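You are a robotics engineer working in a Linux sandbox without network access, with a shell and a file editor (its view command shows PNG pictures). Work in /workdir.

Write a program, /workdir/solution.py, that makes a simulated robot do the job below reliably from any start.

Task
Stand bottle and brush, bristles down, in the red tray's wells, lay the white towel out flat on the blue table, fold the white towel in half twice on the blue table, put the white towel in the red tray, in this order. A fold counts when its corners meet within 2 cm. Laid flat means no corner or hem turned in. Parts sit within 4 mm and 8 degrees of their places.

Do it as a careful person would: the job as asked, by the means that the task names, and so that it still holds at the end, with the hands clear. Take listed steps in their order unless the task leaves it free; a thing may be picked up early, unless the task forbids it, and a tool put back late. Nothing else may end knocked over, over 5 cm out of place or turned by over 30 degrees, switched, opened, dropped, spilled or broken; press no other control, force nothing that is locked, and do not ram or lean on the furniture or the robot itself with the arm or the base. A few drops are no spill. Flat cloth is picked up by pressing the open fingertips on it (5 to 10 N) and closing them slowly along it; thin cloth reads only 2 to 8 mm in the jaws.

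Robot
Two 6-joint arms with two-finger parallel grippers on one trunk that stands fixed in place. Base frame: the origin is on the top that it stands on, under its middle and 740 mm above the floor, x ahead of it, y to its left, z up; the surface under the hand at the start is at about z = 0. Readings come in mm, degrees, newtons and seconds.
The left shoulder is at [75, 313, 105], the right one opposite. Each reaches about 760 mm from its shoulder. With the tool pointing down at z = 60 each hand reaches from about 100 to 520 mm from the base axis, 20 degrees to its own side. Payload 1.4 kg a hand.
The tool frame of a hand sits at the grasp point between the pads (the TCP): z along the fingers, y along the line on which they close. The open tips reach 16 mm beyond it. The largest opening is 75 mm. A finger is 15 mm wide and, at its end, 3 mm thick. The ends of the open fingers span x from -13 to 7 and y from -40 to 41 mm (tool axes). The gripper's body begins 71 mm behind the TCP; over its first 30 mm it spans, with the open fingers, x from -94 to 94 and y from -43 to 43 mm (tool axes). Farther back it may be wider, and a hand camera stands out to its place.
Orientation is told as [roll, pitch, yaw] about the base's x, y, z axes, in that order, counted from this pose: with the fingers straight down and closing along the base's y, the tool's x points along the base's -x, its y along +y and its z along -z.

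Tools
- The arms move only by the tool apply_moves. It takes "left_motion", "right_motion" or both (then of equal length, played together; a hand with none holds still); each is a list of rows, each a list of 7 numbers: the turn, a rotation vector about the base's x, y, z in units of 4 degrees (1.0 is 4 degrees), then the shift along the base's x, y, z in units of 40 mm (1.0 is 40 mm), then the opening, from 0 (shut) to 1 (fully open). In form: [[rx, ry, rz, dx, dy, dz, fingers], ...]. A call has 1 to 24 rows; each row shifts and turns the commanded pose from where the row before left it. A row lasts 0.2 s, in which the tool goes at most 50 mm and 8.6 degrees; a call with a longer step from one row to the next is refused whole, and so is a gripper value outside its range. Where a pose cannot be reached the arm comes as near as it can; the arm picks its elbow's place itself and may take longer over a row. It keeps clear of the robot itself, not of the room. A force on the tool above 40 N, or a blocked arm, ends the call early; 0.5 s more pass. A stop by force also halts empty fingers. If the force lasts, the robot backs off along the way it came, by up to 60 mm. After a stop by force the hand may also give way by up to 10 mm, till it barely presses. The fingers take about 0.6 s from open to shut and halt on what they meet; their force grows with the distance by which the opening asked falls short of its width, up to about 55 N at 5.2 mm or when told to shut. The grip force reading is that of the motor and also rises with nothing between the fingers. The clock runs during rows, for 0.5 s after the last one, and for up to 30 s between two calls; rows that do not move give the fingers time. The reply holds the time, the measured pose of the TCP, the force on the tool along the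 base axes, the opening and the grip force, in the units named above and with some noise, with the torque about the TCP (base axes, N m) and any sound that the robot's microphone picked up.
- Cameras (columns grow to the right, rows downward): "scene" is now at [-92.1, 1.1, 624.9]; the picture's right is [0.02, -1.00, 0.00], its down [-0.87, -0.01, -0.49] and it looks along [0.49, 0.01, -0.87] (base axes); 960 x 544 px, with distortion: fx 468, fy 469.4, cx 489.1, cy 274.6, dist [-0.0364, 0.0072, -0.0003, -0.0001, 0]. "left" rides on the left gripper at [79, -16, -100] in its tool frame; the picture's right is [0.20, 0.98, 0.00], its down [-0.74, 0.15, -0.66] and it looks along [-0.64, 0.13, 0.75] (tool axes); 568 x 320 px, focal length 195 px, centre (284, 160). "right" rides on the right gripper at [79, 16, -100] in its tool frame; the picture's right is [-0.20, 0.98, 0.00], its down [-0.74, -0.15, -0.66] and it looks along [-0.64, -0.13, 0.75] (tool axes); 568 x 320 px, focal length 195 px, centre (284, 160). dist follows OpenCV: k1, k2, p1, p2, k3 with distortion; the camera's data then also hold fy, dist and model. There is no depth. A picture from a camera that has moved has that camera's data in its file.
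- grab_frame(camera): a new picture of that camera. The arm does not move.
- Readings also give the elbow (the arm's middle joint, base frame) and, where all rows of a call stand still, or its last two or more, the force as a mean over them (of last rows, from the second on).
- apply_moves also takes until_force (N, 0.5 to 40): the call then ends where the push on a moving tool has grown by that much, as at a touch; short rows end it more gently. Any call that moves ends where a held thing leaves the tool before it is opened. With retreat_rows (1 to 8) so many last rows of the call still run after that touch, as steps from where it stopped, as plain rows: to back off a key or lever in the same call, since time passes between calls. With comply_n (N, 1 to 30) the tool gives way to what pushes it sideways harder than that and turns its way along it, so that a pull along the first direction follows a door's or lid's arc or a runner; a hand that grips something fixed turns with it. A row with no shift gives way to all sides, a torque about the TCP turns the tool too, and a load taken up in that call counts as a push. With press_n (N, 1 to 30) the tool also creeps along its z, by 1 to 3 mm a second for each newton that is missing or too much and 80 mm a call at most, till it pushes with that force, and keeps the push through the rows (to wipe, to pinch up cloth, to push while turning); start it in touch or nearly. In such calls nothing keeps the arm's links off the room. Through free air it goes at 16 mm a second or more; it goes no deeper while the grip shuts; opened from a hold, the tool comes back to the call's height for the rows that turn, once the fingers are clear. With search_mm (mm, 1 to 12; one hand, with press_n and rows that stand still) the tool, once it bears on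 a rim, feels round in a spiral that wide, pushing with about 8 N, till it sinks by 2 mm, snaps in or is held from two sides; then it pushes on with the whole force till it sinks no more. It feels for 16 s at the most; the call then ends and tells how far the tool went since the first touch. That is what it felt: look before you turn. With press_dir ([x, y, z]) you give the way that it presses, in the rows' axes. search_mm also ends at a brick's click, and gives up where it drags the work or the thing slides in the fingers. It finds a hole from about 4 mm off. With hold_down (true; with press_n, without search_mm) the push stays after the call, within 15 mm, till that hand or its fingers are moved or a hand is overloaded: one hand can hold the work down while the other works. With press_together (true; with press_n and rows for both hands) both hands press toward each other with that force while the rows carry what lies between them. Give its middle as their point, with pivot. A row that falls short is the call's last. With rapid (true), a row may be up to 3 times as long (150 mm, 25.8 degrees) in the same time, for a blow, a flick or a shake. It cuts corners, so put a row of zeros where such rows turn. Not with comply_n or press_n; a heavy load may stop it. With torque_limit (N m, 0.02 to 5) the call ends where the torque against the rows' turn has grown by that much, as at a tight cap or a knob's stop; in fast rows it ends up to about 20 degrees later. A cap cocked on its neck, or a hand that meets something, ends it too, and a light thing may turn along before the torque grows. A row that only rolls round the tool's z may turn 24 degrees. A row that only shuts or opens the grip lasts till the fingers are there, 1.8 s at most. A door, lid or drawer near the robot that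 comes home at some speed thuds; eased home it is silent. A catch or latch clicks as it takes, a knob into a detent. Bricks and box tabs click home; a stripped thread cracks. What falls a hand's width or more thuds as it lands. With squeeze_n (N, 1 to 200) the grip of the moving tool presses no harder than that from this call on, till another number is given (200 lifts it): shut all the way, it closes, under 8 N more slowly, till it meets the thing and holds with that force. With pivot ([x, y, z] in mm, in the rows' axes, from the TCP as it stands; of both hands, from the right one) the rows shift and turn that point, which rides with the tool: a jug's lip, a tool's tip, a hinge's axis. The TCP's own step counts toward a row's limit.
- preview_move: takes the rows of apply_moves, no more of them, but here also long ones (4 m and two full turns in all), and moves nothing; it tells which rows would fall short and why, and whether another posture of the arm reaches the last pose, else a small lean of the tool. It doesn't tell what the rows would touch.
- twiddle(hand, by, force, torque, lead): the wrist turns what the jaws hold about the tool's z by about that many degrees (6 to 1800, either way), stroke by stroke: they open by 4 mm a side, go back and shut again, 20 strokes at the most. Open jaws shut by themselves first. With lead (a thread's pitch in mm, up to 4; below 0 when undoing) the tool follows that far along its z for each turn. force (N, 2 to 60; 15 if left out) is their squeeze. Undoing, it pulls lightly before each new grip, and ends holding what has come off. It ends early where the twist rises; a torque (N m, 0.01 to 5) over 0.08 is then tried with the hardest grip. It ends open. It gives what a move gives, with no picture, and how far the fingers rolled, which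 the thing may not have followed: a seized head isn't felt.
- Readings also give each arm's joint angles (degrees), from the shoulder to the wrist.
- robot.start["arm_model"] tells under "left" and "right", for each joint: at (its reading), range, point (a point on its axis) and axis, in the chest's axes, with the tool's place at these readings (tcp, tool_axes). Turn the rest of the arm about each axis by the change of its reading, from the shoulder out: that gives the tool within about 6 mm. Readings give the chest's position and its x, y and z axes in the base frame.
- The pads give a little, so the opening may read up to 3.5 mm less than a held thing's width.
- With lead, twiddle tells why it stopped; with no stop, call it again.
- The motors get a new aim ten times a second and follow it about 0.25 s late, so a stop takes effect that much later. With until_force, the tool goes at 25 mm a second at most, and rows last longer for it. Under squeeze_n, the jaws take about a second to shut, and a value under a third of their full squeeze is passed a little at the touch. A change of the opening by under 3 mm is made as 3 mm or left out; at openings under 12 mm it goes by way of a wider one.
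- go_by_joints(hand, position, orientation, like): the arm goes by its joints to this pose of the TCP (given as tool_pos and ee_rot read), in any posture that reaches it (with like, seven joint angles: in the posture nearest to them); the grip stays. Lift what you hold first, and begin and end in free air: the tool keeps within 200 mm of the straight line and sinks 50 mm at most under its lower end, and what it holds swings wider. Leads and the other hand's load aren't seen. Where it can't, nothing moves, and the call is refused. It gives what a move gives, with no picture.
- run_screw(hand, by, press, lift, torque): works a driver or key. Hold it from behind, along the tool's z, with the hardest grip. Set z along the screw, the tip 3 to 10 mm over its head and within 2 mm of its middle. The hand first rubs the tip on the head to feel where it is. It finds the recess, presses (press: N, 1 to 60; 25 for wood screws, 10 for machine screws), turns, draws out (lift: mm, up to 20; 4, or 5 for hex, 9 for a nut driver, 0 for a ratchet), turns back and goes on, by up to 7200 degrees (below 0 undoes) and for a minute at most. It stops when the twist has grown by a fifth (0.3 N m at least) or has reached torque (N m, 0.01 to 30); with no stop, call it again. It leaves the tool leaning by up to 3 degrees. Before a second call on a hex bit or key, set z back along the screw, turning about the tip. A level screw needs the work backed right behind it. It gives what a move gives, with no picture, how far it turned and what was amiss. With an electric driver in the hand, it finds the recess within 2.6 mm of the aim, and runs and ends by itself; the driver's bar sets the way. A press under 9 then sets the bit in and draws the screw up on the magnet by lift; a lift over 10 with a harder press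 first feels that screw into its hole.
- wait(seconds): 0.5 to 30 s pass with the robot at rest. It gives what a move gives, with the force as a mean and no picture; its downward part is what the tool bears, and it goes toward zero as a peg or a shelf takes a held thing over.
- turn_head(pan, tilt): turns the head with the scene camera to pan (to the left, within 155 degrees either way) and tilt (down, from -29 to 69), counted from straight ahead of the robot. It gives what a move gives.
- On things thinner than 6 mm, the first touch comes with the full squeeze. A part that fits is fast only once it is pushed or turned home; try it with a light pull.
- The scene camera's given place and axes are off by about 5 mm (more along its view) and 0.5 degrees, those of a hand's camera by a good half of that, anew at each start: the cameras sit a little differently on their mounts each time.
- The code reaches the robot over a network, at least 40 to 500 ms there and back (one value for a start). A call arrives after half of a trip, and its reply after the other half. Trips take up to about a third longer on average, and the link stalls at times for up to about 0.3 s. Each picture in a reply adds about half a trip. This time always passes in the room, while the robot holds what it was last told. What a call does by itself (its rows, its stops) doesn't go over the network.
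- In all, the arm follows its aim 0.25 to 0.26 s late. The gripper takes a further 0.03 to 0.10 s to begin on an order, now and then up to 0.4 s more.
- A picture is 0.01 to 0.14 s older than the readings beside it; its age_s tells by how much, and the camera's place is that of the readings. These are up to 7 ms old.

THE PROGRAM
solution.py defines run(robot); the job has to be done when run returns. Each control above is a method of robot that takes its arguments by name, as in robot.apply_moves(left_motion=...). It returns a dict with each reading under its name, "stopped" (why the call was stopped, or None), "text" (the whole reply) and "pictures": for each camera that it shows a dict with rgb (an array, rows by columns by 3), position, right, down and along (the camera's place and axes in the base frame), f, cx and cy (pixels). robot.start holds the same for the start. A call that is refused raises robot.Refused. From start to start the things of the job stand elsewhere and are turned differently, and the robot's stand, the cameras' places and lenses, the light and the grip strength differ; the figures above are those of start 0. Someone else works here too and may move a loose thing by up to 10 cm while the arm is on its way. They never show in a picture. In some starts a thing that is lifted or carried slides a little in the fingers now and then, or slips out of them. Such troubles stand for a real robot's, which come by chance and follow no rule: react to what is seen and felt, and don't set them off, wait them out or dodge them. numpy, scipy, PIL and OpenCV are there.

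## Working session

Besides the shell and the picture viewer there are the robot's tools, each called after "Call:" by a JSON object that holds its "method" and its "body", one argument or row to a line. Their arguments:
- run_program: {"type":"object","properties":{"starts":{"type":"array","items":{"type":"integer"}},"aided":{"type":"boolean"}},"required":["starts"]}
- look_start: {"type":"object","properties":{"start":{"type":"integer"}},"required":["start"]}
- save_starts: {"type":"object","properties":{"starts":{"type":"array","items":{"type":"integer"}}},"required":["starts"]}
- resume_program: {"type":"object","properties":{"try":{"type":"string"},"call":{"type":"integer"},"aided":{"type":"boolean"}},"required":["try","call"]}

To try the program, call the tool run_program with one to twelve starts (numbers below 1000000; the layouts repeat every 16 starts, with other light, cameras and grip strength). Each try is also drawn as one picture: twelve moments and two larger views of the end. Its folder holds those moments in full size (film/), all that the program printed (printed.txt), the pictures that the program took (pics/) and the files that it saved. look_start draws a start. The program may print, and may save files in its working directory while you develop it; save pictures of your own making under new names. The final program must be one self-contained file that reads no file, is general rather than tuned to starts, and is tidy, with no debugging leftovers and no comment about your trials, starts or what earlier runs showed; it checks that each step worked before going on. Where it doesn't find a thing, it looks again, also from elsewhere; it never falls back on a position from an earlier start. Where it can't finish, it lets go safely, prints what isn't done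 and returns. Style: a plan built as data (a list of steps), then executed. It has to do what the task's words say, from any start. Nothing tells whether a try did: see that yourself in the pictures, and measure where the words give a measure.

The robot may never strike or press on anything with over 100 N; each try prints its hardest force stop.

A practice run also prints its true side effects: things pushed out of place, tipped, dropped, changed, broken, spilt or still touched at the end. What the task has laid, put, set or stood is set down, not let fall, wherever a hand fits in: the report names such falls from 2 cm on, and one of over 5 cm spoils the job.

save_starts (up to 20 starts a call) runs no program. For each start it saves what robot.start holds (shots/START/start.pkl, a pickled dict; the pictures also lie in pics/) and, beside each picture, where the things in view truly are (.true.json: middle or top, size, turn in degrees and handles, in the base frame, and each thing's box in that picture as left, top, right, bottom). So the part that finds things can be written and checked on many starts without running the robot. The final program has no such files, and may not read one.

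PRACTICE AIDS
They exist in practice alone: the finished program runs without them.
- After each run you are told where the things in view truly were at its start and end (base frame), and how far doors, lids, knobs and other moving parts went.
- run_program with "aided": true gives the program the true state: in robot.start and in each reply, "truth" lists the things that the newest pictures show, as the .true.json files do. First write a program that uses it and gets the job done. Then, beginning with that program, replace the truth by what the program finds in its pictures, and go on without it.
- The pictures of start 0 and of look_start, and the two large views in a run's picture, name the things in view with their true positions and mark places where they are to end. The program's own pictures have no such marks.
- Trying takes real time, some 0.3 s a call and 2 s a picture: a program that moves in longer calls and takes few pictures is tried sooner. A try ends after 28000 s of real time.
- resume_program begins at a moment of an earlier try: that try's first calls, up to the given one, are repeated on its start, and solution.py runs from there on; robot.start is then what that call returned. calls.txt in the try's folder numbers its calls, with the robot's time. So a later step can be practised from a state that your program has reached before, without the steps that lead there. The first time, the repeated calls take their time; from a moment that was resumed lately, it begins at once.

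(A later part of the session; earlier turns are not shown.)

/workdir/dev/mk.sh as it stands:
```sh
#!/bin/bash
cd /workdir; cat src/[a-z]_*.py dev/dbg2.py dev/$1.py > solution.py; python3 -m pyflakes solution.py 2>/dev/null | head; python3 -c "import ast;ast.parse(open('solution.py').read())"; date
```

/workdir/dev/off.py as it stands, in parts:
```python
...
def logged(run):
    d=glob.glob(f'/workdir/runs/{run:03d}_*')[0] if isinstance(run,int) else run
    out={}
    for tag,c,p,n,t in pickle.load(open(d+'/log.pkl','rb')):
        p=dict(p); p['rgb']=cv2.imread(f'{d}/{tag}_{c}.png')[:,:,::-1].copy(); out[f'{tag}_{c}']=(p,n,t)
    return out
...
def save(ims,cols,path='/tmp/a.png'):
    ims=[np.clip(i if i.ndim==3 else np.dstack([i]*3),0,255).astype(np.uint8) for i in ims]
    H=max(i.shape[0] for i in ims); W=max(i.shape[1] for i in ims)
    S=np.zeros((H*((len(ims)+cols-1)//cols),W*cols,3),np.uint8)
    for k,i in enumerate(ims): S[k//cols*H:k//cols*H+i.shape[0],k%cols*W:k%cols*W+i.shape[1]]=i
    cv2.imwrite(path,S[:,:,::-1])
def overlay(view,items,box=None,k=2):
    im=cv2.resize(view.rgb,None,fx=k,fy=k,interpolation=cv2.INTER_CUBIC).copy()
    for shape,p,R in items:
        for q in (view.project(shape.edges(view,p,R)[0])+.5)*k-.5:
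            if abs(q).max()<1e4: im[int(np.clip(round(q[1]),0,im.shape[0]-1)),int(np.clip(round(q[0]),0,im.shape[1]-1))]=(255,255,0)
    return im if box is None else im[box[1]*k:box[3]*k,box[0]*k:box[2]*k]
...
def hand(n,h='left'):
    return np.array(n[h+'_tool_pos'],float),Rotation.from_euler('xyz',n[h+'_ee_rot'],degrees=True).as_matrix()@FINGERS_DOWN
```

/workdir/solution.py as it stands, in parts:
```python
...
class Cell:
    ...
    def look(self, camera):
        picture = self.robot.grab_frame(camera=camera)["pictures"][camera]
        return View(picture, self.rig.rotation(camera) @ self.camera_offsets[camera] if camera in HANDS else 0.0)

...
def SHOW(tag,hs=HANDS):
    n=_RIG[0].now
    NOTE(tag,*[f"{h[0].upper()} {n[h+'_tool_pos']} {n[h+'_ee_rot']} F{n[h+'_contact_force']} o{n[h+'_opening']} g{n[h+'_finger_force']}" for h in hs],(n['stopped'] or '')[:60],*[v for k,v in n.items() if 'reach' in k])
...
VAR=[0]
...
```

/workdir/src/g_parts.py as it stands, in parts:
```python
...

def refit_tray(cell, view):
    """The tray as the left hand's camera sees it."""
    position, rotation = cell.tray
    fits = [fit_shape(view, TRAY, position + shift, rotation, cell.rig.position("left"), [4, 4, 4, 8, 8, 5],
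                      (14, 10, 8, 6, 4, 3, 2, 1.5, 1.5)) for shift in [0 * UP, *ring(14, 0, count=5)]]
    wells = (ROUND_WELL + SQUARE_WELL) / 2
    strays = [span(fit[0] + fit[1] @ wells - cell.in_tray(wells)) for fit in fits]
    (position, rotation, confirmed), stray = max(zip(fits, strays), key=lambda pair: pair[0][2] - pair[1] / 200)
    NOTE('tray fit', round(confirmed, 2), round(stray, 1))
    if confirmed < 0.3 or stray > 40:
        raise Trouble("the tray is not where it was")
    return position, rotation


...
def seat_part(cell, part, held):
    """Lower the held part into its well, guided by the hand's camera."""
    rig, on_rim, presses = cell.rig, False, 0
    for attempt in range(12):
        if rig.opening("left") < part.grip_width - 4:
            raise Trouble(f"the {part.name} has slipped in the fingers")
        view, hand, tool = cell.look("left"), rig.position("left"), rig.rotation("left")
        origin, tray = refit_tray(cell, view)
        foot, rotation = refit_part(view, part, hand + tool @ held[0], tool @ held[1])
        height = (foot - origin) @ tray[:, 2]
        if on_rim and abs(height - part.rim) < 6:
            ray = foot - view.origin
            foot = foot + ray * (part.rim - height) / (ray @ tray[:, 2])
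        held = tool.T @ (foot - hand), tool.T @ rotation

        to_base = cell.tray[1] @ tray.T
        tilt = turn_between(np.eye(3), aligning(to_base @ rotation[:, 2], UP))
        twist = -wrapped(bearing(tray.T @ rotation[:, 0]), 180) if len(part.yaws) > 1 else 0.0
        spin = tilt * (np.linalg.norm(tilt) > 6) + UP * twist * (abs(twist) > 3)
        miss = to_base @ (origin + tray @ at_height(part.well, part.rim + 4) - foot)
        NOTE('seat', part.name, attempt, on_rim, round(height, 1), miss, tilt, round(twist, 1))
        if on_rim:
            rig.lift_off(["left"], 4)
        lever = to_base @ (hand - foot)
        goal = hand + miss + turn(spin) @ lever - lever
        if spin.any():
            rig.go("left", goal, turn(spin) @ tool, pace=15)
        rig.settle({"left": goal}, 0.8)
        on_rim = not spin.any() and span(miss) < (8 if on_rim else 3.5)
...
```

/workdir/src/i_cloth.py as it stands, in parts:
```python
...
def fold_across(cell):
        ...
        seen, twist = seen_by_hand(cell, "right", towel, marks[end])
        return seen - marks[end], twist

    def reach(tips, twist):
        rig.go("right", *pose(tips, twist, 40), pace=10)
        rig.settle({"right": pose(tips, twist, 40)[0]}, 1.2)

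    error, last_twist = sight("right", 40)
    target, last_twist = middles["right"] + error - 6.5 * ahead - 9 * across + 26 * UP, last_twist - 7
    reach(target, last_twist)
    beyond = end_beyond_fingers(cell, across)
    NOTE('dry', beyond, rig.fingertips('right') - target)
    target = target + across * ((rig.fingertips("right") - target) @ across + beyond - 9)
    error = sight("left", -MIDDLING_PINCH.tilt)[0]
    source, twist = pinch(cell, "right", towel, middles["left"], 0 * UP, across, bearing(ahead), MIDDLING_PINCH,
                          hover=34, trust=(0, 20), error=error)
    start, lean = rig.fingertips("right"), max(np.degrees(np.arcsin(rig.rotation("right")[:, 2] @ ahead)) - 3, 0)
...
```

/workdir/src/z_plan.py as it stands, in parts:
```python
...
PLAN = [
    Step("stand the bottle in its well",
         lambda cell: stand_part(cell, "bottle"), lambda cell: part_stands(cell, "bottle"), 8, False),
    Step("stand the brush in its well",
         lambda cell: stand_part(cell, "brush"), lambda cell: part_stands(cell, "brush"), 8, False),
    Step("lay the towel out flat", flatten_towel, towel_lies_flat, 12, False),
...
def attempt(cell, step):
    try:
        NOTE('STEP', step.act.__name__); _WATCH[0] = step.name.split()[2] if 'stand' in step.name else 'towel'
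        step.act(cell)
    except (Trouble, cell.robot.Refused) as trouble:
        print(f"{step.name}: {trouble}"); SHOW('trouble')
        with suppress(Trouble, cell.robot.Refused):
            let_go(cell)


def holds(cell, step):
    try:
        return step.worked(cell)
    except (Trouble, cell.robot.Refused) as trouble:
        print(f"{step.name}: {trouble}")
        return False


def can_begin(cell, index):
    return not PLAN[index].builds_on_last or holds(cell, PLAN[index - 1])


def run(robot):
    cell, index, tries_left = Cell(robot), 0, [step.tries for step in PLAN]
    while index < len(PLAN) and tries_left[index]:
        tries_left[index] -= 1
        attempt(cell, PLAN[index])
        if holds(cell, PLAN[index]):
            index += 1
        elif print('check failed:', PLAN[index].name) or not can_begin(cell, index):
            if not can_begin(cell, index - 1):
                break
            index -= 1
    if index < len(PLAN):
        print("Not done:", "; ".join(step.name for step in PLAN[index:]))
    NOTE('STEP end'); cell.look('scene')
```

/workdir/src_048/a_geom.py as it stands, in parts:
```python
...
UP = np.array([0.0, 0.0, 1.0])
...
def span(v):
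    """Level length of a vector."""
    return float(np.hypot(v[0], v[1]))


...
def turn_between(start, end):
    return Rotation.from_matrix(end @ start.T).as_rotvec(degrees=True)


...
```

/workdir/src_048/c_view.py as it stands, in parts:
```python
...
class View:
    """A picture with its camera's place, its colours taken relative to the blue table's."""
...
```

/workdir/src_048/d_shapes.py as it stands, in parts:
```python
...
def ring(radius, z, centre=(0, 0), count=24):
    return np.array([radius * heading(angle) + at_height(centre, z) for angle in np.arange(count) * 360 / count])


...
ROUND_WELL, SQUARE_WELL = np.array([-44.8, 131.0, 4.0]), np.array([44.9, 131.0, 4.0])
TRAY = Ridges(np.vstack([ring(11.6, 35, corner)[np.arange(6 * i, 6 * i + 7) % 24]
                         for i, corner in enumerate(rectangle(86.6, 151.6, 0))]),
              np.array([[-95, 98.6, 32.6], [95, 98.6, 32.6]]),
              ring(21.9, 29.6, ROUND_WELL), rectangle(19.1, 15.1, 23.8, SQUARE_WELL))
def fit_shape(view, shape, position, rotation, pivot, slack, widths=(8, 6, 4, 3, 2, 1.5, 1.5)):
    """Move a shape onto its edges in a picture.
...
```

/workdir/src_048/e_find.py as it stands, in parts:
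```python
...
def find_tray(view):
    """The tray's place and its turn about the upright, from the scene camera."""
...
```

```bash
cd /workdir && sed -n 18,75p runs/049_start113/notes.txt | cut -c1-170; cat dev/off.py
```

```text
  51.6 STEP <lambda>
  51.6 look 008 scene  [479.0, 104.0, 53.0] yaw 165.0 tilt 0
  58.8 look 009 left  [479.0, 104.0, 53.0] yaw 165.0 tilt 0
  65.2 look 010 left  [479.0, 104.0, 53.0] yaw 165.0 tilt 0
  70.5 look 011 left  [479.0, 104.0, 53.0] yaw 165.0 tilt 0
  75.5 look 012 left  [480.0, 105.0, 53.0] yaw 165.0 tilt 1
  75.5 quarter [2.17, 1.58]
  80.1 look 013 left  [312.0, 347.0, 97.0] yaw 85.0 tilt 6
  80.1 tray fit 0.45 25.2
  80.1 seat brush 0 False 42.6 [  2.4 -20.5 -14.8] [-4.8 -5.1  0. ] 4.9
  85.8 look 014 left  [308.0, 332.0, 81.0] yaw 89.0 tilt 1
  85.8 tray fit 0.41 25.6
  85.8 seat brush 1 False 27.5 [ 3.2 -1.5  0.3] [ 0.3 -0.1  0. ] 0.5
  88.3 look 015 left  [311.0, 331.0, 82.0] yaw 90.0 tilt 1
  88.3 tray fit 0.44 26.5
  88.3 seat brush 2 False 28.5 [ 0.2 -0.2 -0.7] [ 0.4 -0.1  0. ] 0.5
  93.8 sunk [ 0.  -5.8 -5.8]
  93.8 look 016 left  [317.0, 331.0, 77.0] yaw 90.0 tilt 2
  93.8 tray fit 0.19 8.2
  98.2 trouble L [478.8, 107.2, 128.2] [-6.4, -20.7, 4.3] F[-1.5, 0.3, 0.1] o19.2 g58.1 R [28.9, -758.7, 191.5] [-0.2, -25.3, -93.7] F[-1.1, 1.3, -0.3] o75.0 g0.0 
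 102.9 CUT L [487.4, 103.9, 87.1] [-7.3, -23.3, 4.9] F[-2.7, 1.3, -0.1] o19.2 g57.7 stopped in row 8 (left hand): the force on the tool changed 
 111.5 look 017 scene  [478.0, 105.0, 53.0] yaw 166.0 tilt 0
 111.5 in well brush [-1.3 -1.2 -0.6] 0.1
 111.5 STEP <lambda>
 111.5 look 018 scene  [478.0, 105.0, 53.0] yaw 166.0 tilt 0
 118.2 look 019 left  [478.0, 105.0, 53.0] yaw 166.0 tilt 0
 124.7 look 020 left  [478.0, 105.0, 53.0] yaw 166.0 tilt 0
 127.1 look 021 left  [478.0, 105.0, 53.0] yaw 166.0 tilt 0
 132.3 look 022 left  [478.0, 105.0, 54.0] yaw 166.0 tilt 0
 132.3 quarter [2.13, 1.61]
 136.9 look 023 left  [316.0, 344.0, 105.0] yaw 85.0 tilt 5
 136.9 tray fit 0.46 25.7
 136.9 seat brush 0 False 48.6 [ -1.8 -15.  -20.8] [-3.5 -4.7  0. ] 6.0
 139.7 look 024 left  [313.0, 332.0, 84.0] yaw 90.0 tilt 5
 139.7 tray fit 0.43 26.4
 139.7 seat brush 1 False 29.6 [ 1.3 -4.1 -1.8] [-3.6 -4.7  0. ] -0.2
 142.2 look 025 left  [314.0, 327.0, 82.0] yaw 90.0 tilt 5
 142.2 tray fit 0.43 27.0
 142.2 seat brush 2 False 28.4 [ 0.4 -0.  -0.6] [-3.5 -4.4  0. ] -0.3
 150.0 sunk [  0.  -21.3 -24.4 -24.4]
 150.0 tray shift [  2.6 -19.1   0. ]
 160.0 look 026 scene  [310.0, 331.0, 57.0] yaw 91.0 tilt 0
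 160.0 in well brush [0.7 2.  0.7] 0.61
 160.0 STEP flatten_towel
 160.0 look 027 scene  [[318, -276, 9], [557, -104, 18], [245, -23, 3], [141, -293, 3]] top 42.0 open 0.67
 172.6 look 028 scene  [[318, -276, 9], [557, -104, 18], [245, -23, 3], [141, -293, 3]] top 42.0 open 0.67
 172.6 still there 0.0
 172.6 look 029 right  [[318, -276, 9], [557, -104, 18], [245, -23, 3], [141, -293, 3]] top 42.0 open 0.67
 172.6 hand sees right [578.6 -97.9   0. ] [ 35.  -15.3   0. ] 10 0.84
 180.0 pressed R [539.1, -101.1, 24.3] [-16.7, -36.1, -6.0] F[2.4, 4.2, 6.2] o49.8 g0.0 
 187.8 pinched R [530.8, -126.3, 35.6] [-17.8, -35.4, -5.7] F[-0.3, 0.9, -0.9] o2.4 g45.6 
 192.1 look 030 scene  [[394, -269, 9], [546, -222, 47], [235, -2, 3], [180, -293, 3]] top 59.0 open 0.75
 193.8 look 031 scene  [[394, -269, 9], [554, -238, 51], [235, -2, 3], [180, -293, 3]] top 63.0 open 0.71
 195.6 look 032 scene  [[394, -269, 9], [561, -252, 52], [236, -5, 18], [180, -293, 3]] top 63.0 open 0.67
 204.5 look 033 left  [[394, -269, 9], [561, -253, 52], [236, -5, 18], [180, -293, 3]] top 63.0 open 0.67
 204.5 hand sees left [245.9   0.9   0. ] [ -8.4 -16.3   0. ] 4 0.98
 210.8 pressed L [247.6, -26.3, 22.5] [-10.0, 0.7, -11.0] F[1.7, -0.5, 7.2] o49.8 g0.1 
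 216.7 pinched L [239.2, -46.0, 30.2] [-10.4, 1.2, -10.9] F[-0.5, 1.0, -0.4] o3.0 g58.3 
import sys,pickle,json,glob,os
NOTE=print
for f in sorted(os.path.basename(x)[:-3] for x in glob.glob('/workdir/src/[a-y]_*.py')):
    if os.path.exists(f'/workdir/src/{f}.py'): exec(open(f'/workdir/src/{f}.py').read())
np.set_printoptions(suppress=True, precision=1, linewidth=200)
def logged(run):
    d=glob.glob(f'/workdir/runs/{run:03d}_*')[0] if isinstance(run,int) else run
    out={}
    for tag,c,p,n,t in pickle.load(open(d+'/log.pkl','rb')):
        p=dict(p); p['rgb']=cv2.imread(f'{d}/{tag}_{c}.png')[:,:,::-1].copy(); out[f'{tag}_{c}']=(p,n,t)
    return out
def shot(s):
    d=pickle.load(open(f'/workdir/shots/{s}/start.pkl','rb'))
    return d,json.load(open(f'/workdir/shots/{s}/pics/000_scene.true.json'))['things']
def save(ims,cols,path='/tmp/a.png'):
    ims=[np.clip(i if i.ndim==3 else np.dstack([i]*3),0,255).astype(np.uint8) for i in ims]
    H=max(i.shape[0] for i in ims); W=max(i.shape[1] for i in ims)
    S=np.zeros((H*((len(ims)+cols-1)//cols),W*cols,3),np.uint8)
    for k,i in enumerate(ims): S[k//cols*H:k//cols*H+i.shape[0],k%cols*W:k%cols*W+i.shape[1]]=i
    cv2.imwrite(path,S[:,:,::-1])
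def overlay(view,items,box=None,k=2):
    im=cv2.resize(view.rgb,None,fx=k,fy=k,interpolation=cv2.INTER_CUBIC).copy()
    for shape,p,R in items:
        for q in (view.project(shape.edges(view,p,R)[0])+.5)*k-.5:
            if abs(q).max()<1e4: im[int(np.clip(round(q[1]),0,im.shape[0]-1)),int(np.clip(round(q[0]),0,im.shape[1]-1))]=(255,255,0)
    return im if box is None else im[box[1]*k:box[3]*k,box[0]*k:box[2]*k]
def tru(t,n):
    x=[q for q in t if n in q['name']]
    return x[-1] if x else None
def hand(n,h='left'):
    return np.array(n[h+'_tool_pos'],float),Rotation.from_euler('xyz',n[h+'_ee_rot'],degrees=True).as_matrix()@FINGERS_DOWN
```

```bash
cd /workdir && cat > /tmp/t.py <<'E'
exec(open('dev/off.py').read())
NOTE=lambda *a:None
LG=logged('/workdir/runs/049_start113'); ims=[]
tray=find_tray(View(LG['008_scene'][0])); print(tray[0])
for tag in ('013','015','016','025'):
    p,n,t=LG[tag+'_left']; v=View(p); pos,rot=hand(n)
    fits=[fit_shape(v,TRAY,tray[0]+s,tray[1],pos,[4,4,4,8,8,5],(14,10,8,6,4,3,2,1.5,1.5)) for s in [0*UP,*ring(14,0,count=5),*ring(26,0,count=8)]]
    for f in fits: print(tag,f[0]+f[1]@SQUARE_WELL-tray[0]-tray[1]@SQUARE_WELL,turn_between(tray[1],f[1]),round(f[2],2))
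    b=max(fits,key=lambda f:f[2]-span(f[0]+f[1]@SQUARE_WELL-tray[0]-tray[1]@SQUARE_WELL)/200)
    ims+= [overlay(v,[(TRAY,*b[:2])],k=1)]
save(ims,2)
E
python3 /tmp/t.py
```

```text
[265.9 213.    0. ]
013 [  0.2 -21.    1.2] [-3.5  0.1  5.3] 0.45
013 [  0.2 -21.1   1.1] [-3.5  0.2  5.3] 0.45
013 [-5.7 42.1 -2.9] [-3.2  0.7  5.2] 0.49
013 [-6.1 32.5  2.1] [-2.8 -2.8  5.2] 0.27
013 [  0.1 -21.    1.3] [-3.5  0.   5.3] 0.45
013 [  0.2 -21.1   1.2] [-3.5  0.1  5.3] 0.45
013 [  0.2 -21.1   1. ] [-3.5  0.2  5.3] 0.45
013 [-5.4 42.1 -3.1] [-3.2  1.   5.1] 0.48
013 [-5.8 42.1 -2.9] [-3.2  0.6  5.2] 0.49
013 [-6.  42.2 -2.6] [-3.3  0.3  5.3] 0.49
013 [-19.1  -5.   -4.4] [ 6.1 -9.6 -2.2] 0.26
013 [  0.1 -21.    1.3] [-3.5 -0.   5.3] 0.45
013 [  0.2 -21.1   1.2] [-3.5  0.1  5.3] 0.45
013 [  0.2 -21.1   1.1] [-3.5  0.2  5.3] 0.45
015 [-0.2  3.3  1. ] [0.3 1.2 1.6] 0.2
015 [0.5 2.4 0.6] [0.4 2.  1.6] 0.2
015 [-0.1  9.4  1.1] [-0.1  1.4  1.9] 0.21
015 [-1.1  8.2  2.9] [ 1.4 -4.9 -2.5] 0.11
015 [ -0.5 -19.1   2.1] [ 1.7 -0.3  0.6] 0.21
015 [  0.1 -23.    0.8] [-4.   0.6  4.6] 0.44
015 [-0.5 -8.9 -0.5] [0.9 1.5 1.2] 0.21
015 [-2.5 28.4 -4.2] [-3.7  3.1  4.3] 0.33
015 [-4.1 29.6 -2. ] [-3.4  0.5  4.3] 0.33
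015 [-2.7 33.1  3.8] [ 3.6 -2.2 -1.3] 0.16
015 [-3.7  8.9  3.5] [ 1.8 -6.2 -2.2] 0.12
015 [ -0.5 -19.2   2.1] [ 1.7 -0.3  0.6] 0.21
015 [  0.1 -23.    0.8] [-4.   0.6  4.6] 0.44
015 [  0.2 -23.    0.8] [-4.   0.7  4.6] 0.44
016 [-1.   1.4  0.3] [ 2.5  0.5 -0.5] 0.14
016 [-0.6  0.4 -1. ] [ 2.4  1.5 -0.4] 0.14
016 [-0.1  9.3  0.8] [-0.1  0.9  1.4] 0.19
016 [-0.1  9.5 -1.4] [-0.3 -1.8 -2.2] 0.13
016 [ -0.6 -18.6   1.2] [ 2.1 -0.2 -0.3] 0.16
016 [ -0.4 -19.1   0.4] [ 1.9  0.4 -0.2] 0.16
016 [ 14.4 -14.6 -14.2] [-1.1 -0.8 -4. ] 0.12
016 [-0.3 30.6 -2.7] [-2.1  3.3  2.9] 0.25
016 [-1.8 31.2 -1.5] [-2.   1.6  2.9] 0.26
016 [ 0.7  9.9 -1.5] [-1.1 -2.8 -3.2] 0.12
016 [-2.3 10.8  0.1] [ 0.1 -3.3 -1.8] 0.13
016 [ -0.6 -18.7   1.2] [ 2.1 -0.3 -0.3] 0.16
016 [ -0.2 -20.1  -1. ] [1.6 1.3 0.1] 0.17
016 [  0.3 -22.6   0.6] [-4.   0.7  4.5] 0.41
025 [ -2.6 -11.   -1.8] [-4.6  0.6  5.5] 0.28
025 [ -2.4 -11.1  -2.2] [-4.5  1.1  5.5] 0.28
025 [-3.4  6.3 -3.3] [-3.5  1.6  4.7] 0.26
025 [-5.7  8.5  1.1] [-3.3 -2.5  4.8] 0.26
025 [ -1.5 -23.   -0.2] [-3.7  0.4  5. ] 0.43
025 [ -1.4 -23.1  -0.3] [-3.7  0.5  4.9] 0.43
025 [ -0.4 -11.7  -4.8] [-3.8  4.4  4.7] 0.28
025 [-4.1 27.1 -6.1] [-3.5  3.5  4.6] 0.32
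025 [-5.6 28.2 -3.8] [-3.4  1.   4.7] 0.32
025 [-6.7 29.2 -2. ] [-3.3 -0.8  4.8] 0.33
025 [-20.2   3.9  -8.5] [ 3.4 -7.  -0.5] 0.22
025 [ -1.5 -23.   -0.1] [-3.7  0.3  5. ] 0.43
025 [ -1.4 -23.1  -0.3] [-3.7  0.5  4.9] 0.43
025 [ -1.3 -23.2  -0.4] [-3.7  0.7  4.9] 0.44
```

View /tmp/a.png

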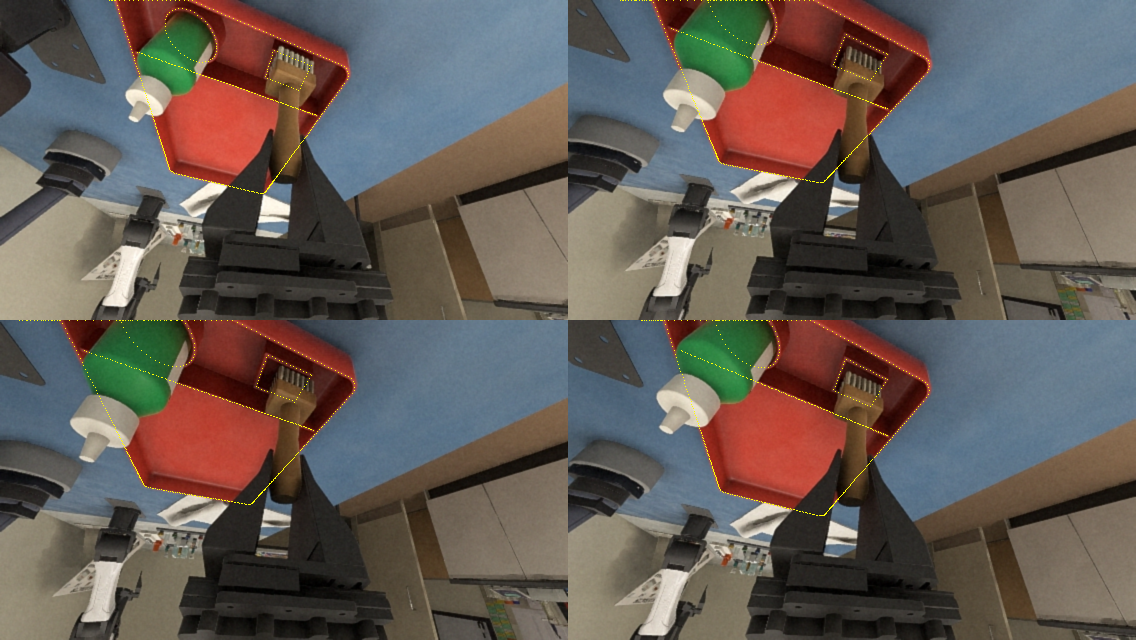

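```bash
cd /workdir && python3 - <<'E'
import re,glob
def sub(f,a,b):
    s=open(f).read(); assert s.count(a)==1,(f,a,s.count(a)); open(f,'w').write(s.replace(a,b))
sub('src/g_parts.py','''def refit_tray(cell, view):
    """The tray as the left hand's camera sees it."""
    position, rotation = cell.tray
    fits = [fit_shape(view, TRAY, position + shift, rotation, cell.rig.position("left"), [4, 4, 4, 8, 8, 5],
                      (14, 10, 8, 6, 4, 3, 2, 1.5, 1.5)) for shift in [0 * UP, *ring(14, 0, count=5)]]
''','''def refit_tray(cell, view, last):
    """The tray as the left hand's camera sees it, sought from where it last saw it and round its known place."""
    guesses = [last] + [(cell.tray[0] + shift, cell.tray[1]) for shift in [*ring(12, 0, count=5), *ring(25, 0, count=8)]]
    fits = [fit_shape(view, TRAY, *guess, cell.rig.position("left"), [4, 4, 4, 8, 8, 5], (14, 10, 8, 6, 4, 3, 2, 1.5, 1.5))
            for guess in guesses]
''')
sub('src/g_parts.py','''    rig, on_rim, presses = cell.rig, False, 0
    for attempt in range(12):''','''    rig, (origin, tray), on_rim, presses = cell.rig, cell.tray, False, 0
    for _ in range(12):''')
sub('src/g_parts.py','origin, tray = refit_tray(cell, view)','origin, tray = refit_tray(cell, view, (origin, tray))')
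sub('src/g_parts.py',"part.name, attempt, on_rim","part.name, presses, on_rim")
sub('src/i_cloth.py','error - 6.5 * ahead - 9 * across','error - 5 * ahead - 9 * across')
sub('src/z_plan.py','''        print(f"{step.name}: {trouble}"); SHOW('trouble')
''','''        print(f"{step.name}: {trouble}")
        SHOW('trouble')
''')
sub('src/z_plan.py','''        elif print('check failed:', PLAN[index].name) or not can_begin(cell, index):
''','''        elif not can_begin(cell, index):
''')
sub('src/z_plan.py','''        if holds(cell, PLAN[index]):
            index += 1
''','''        NOTE('CHECK', PLAN[index].name)
        if holds(cell, PLAN[index]):
            index += 1
''')
for f in sorted(glob.glob('src/*.py')):
    out=[]
    for l in open(f).read().split('\n'):
        if re.match(r"\s*(NOTE\(|SHOW\(|cell\.look\('|with suppress\(Trouble\): NOTE)",l): l+='  #D'
        out.append(l)
    open(f,'w').write('\n'.join(out))
E
cat > dev/final.sh <<'E'
#!/bin/bash
cd /workdir; python3 - <<'P'
import glob,re
s='\n\n\n'.join(open(f).read().strip('\n') for f in sorted(glob.glob('src/[a-z]_*.py')))
s='\n'.join(l for l in s.split('\n') if not l.endswith('#D')).rstrip('\n')+'\n'
s=re.sub(r'\n{4,}','\n\n\n',s)
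open('solution.py','w').write(s)
P
python3 -m pyflakes solution.py; python3 -c "import ast;ast.parse(open('solution.py').read())"; grep -n "NOTE\|SHOW\|_WATCH\|VAR\b\|look('" solution.py; wc solution.py; awk 'length>125' solution.py; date
E
bash dev/final.sh; grep -n "#D" src/*.py | cut -c1-150 | grep -v "^[^ ]* *NOTE([^;]*)  #D\|^[^ ]* *SHOW([^;]*)  #D"
```

```text
 1402  8590 69319 solution.py
    for hand, (near, twists[hand]) in take_near_corners(cell, towel, ahead, (FINE_PINCH, FIRM_PINCH, MIDDLING_PINCH)).items():
    return towel.measures(TOWEL_LENGTH, TOWEL_WIDTH / 2) and all(abs(end[0] - cell.tray[0][0]) < 24 for end in ends.values()) \
        return {"right": [pose(at_height(start + share * (target - start), z), twist + share * (last_twist - twist), tilt, lean)
    rig.play({"left": [(0 * UP, -1.2 * UP * (20 < opening < 46), opening) for opening in (*range(gap - 4, 20, -4), 14, 7, 0, 0)]})
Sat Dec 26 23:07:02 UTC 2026
src/i_cloth.py:95:    SHOW('slid'); NOTE('ways', *ways.values())  #D
src/i_cloth.py:181:    cell.look('scene')  #D
src/i_cloth.py:247:    cell.look('scene')  #D
src/i_cloth.py:267:    SHOW('pulled'); cell.look('scene')  #D
src/i_cloth.py:277:    SHOW('over'); NOTE('tips', rig.fingertips('left'), rig.fingertips('right')); cell.look('left'); cell.look('right'); cell.look('
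src/i_cloth.py:340:    NOTE('held', start - source); cell.look('scene')  #D
src/i_cloth.py:347:    SHOW('short', ['right']); cell.look('scene'); cell.look('right')  #D
src/i_cloth.py:350:    with suppress(Trouble): NOTE('beyond', end_beyond_fingers(cell, across))  #D
src/i_cloth.py:351:    SHOW('over', ['right']); NOTE('tips', rig.fingertips('right'), target); cell.look('right'); cell.look('scene')  #D
src/i_cloth.py:369:    SHOW('under', ['left']); cell.look('left')  #D
src/i_cloth.py:394:    SHOW('crease', ['left']); cell.look('scene'); cell.look('left')  #D
src/i_cloth.py:403:    SHOW('raised', ['left']); cell.look('scene')  #D
src/i_cloth.py:408:    SHOW('stowed', ['left']); cell.look('scene')  #D
src/z_plan.py:35:        NOTE('STEP', step.act.__name__); _WATCH[0] = step.name.split()[2] if 'stand' in step.name else 'towel'  #D
src/z_plan.py:70:    NOTE('STEP end'); cell.look('scene')  #D
python3.13: No module named pyflakes
```

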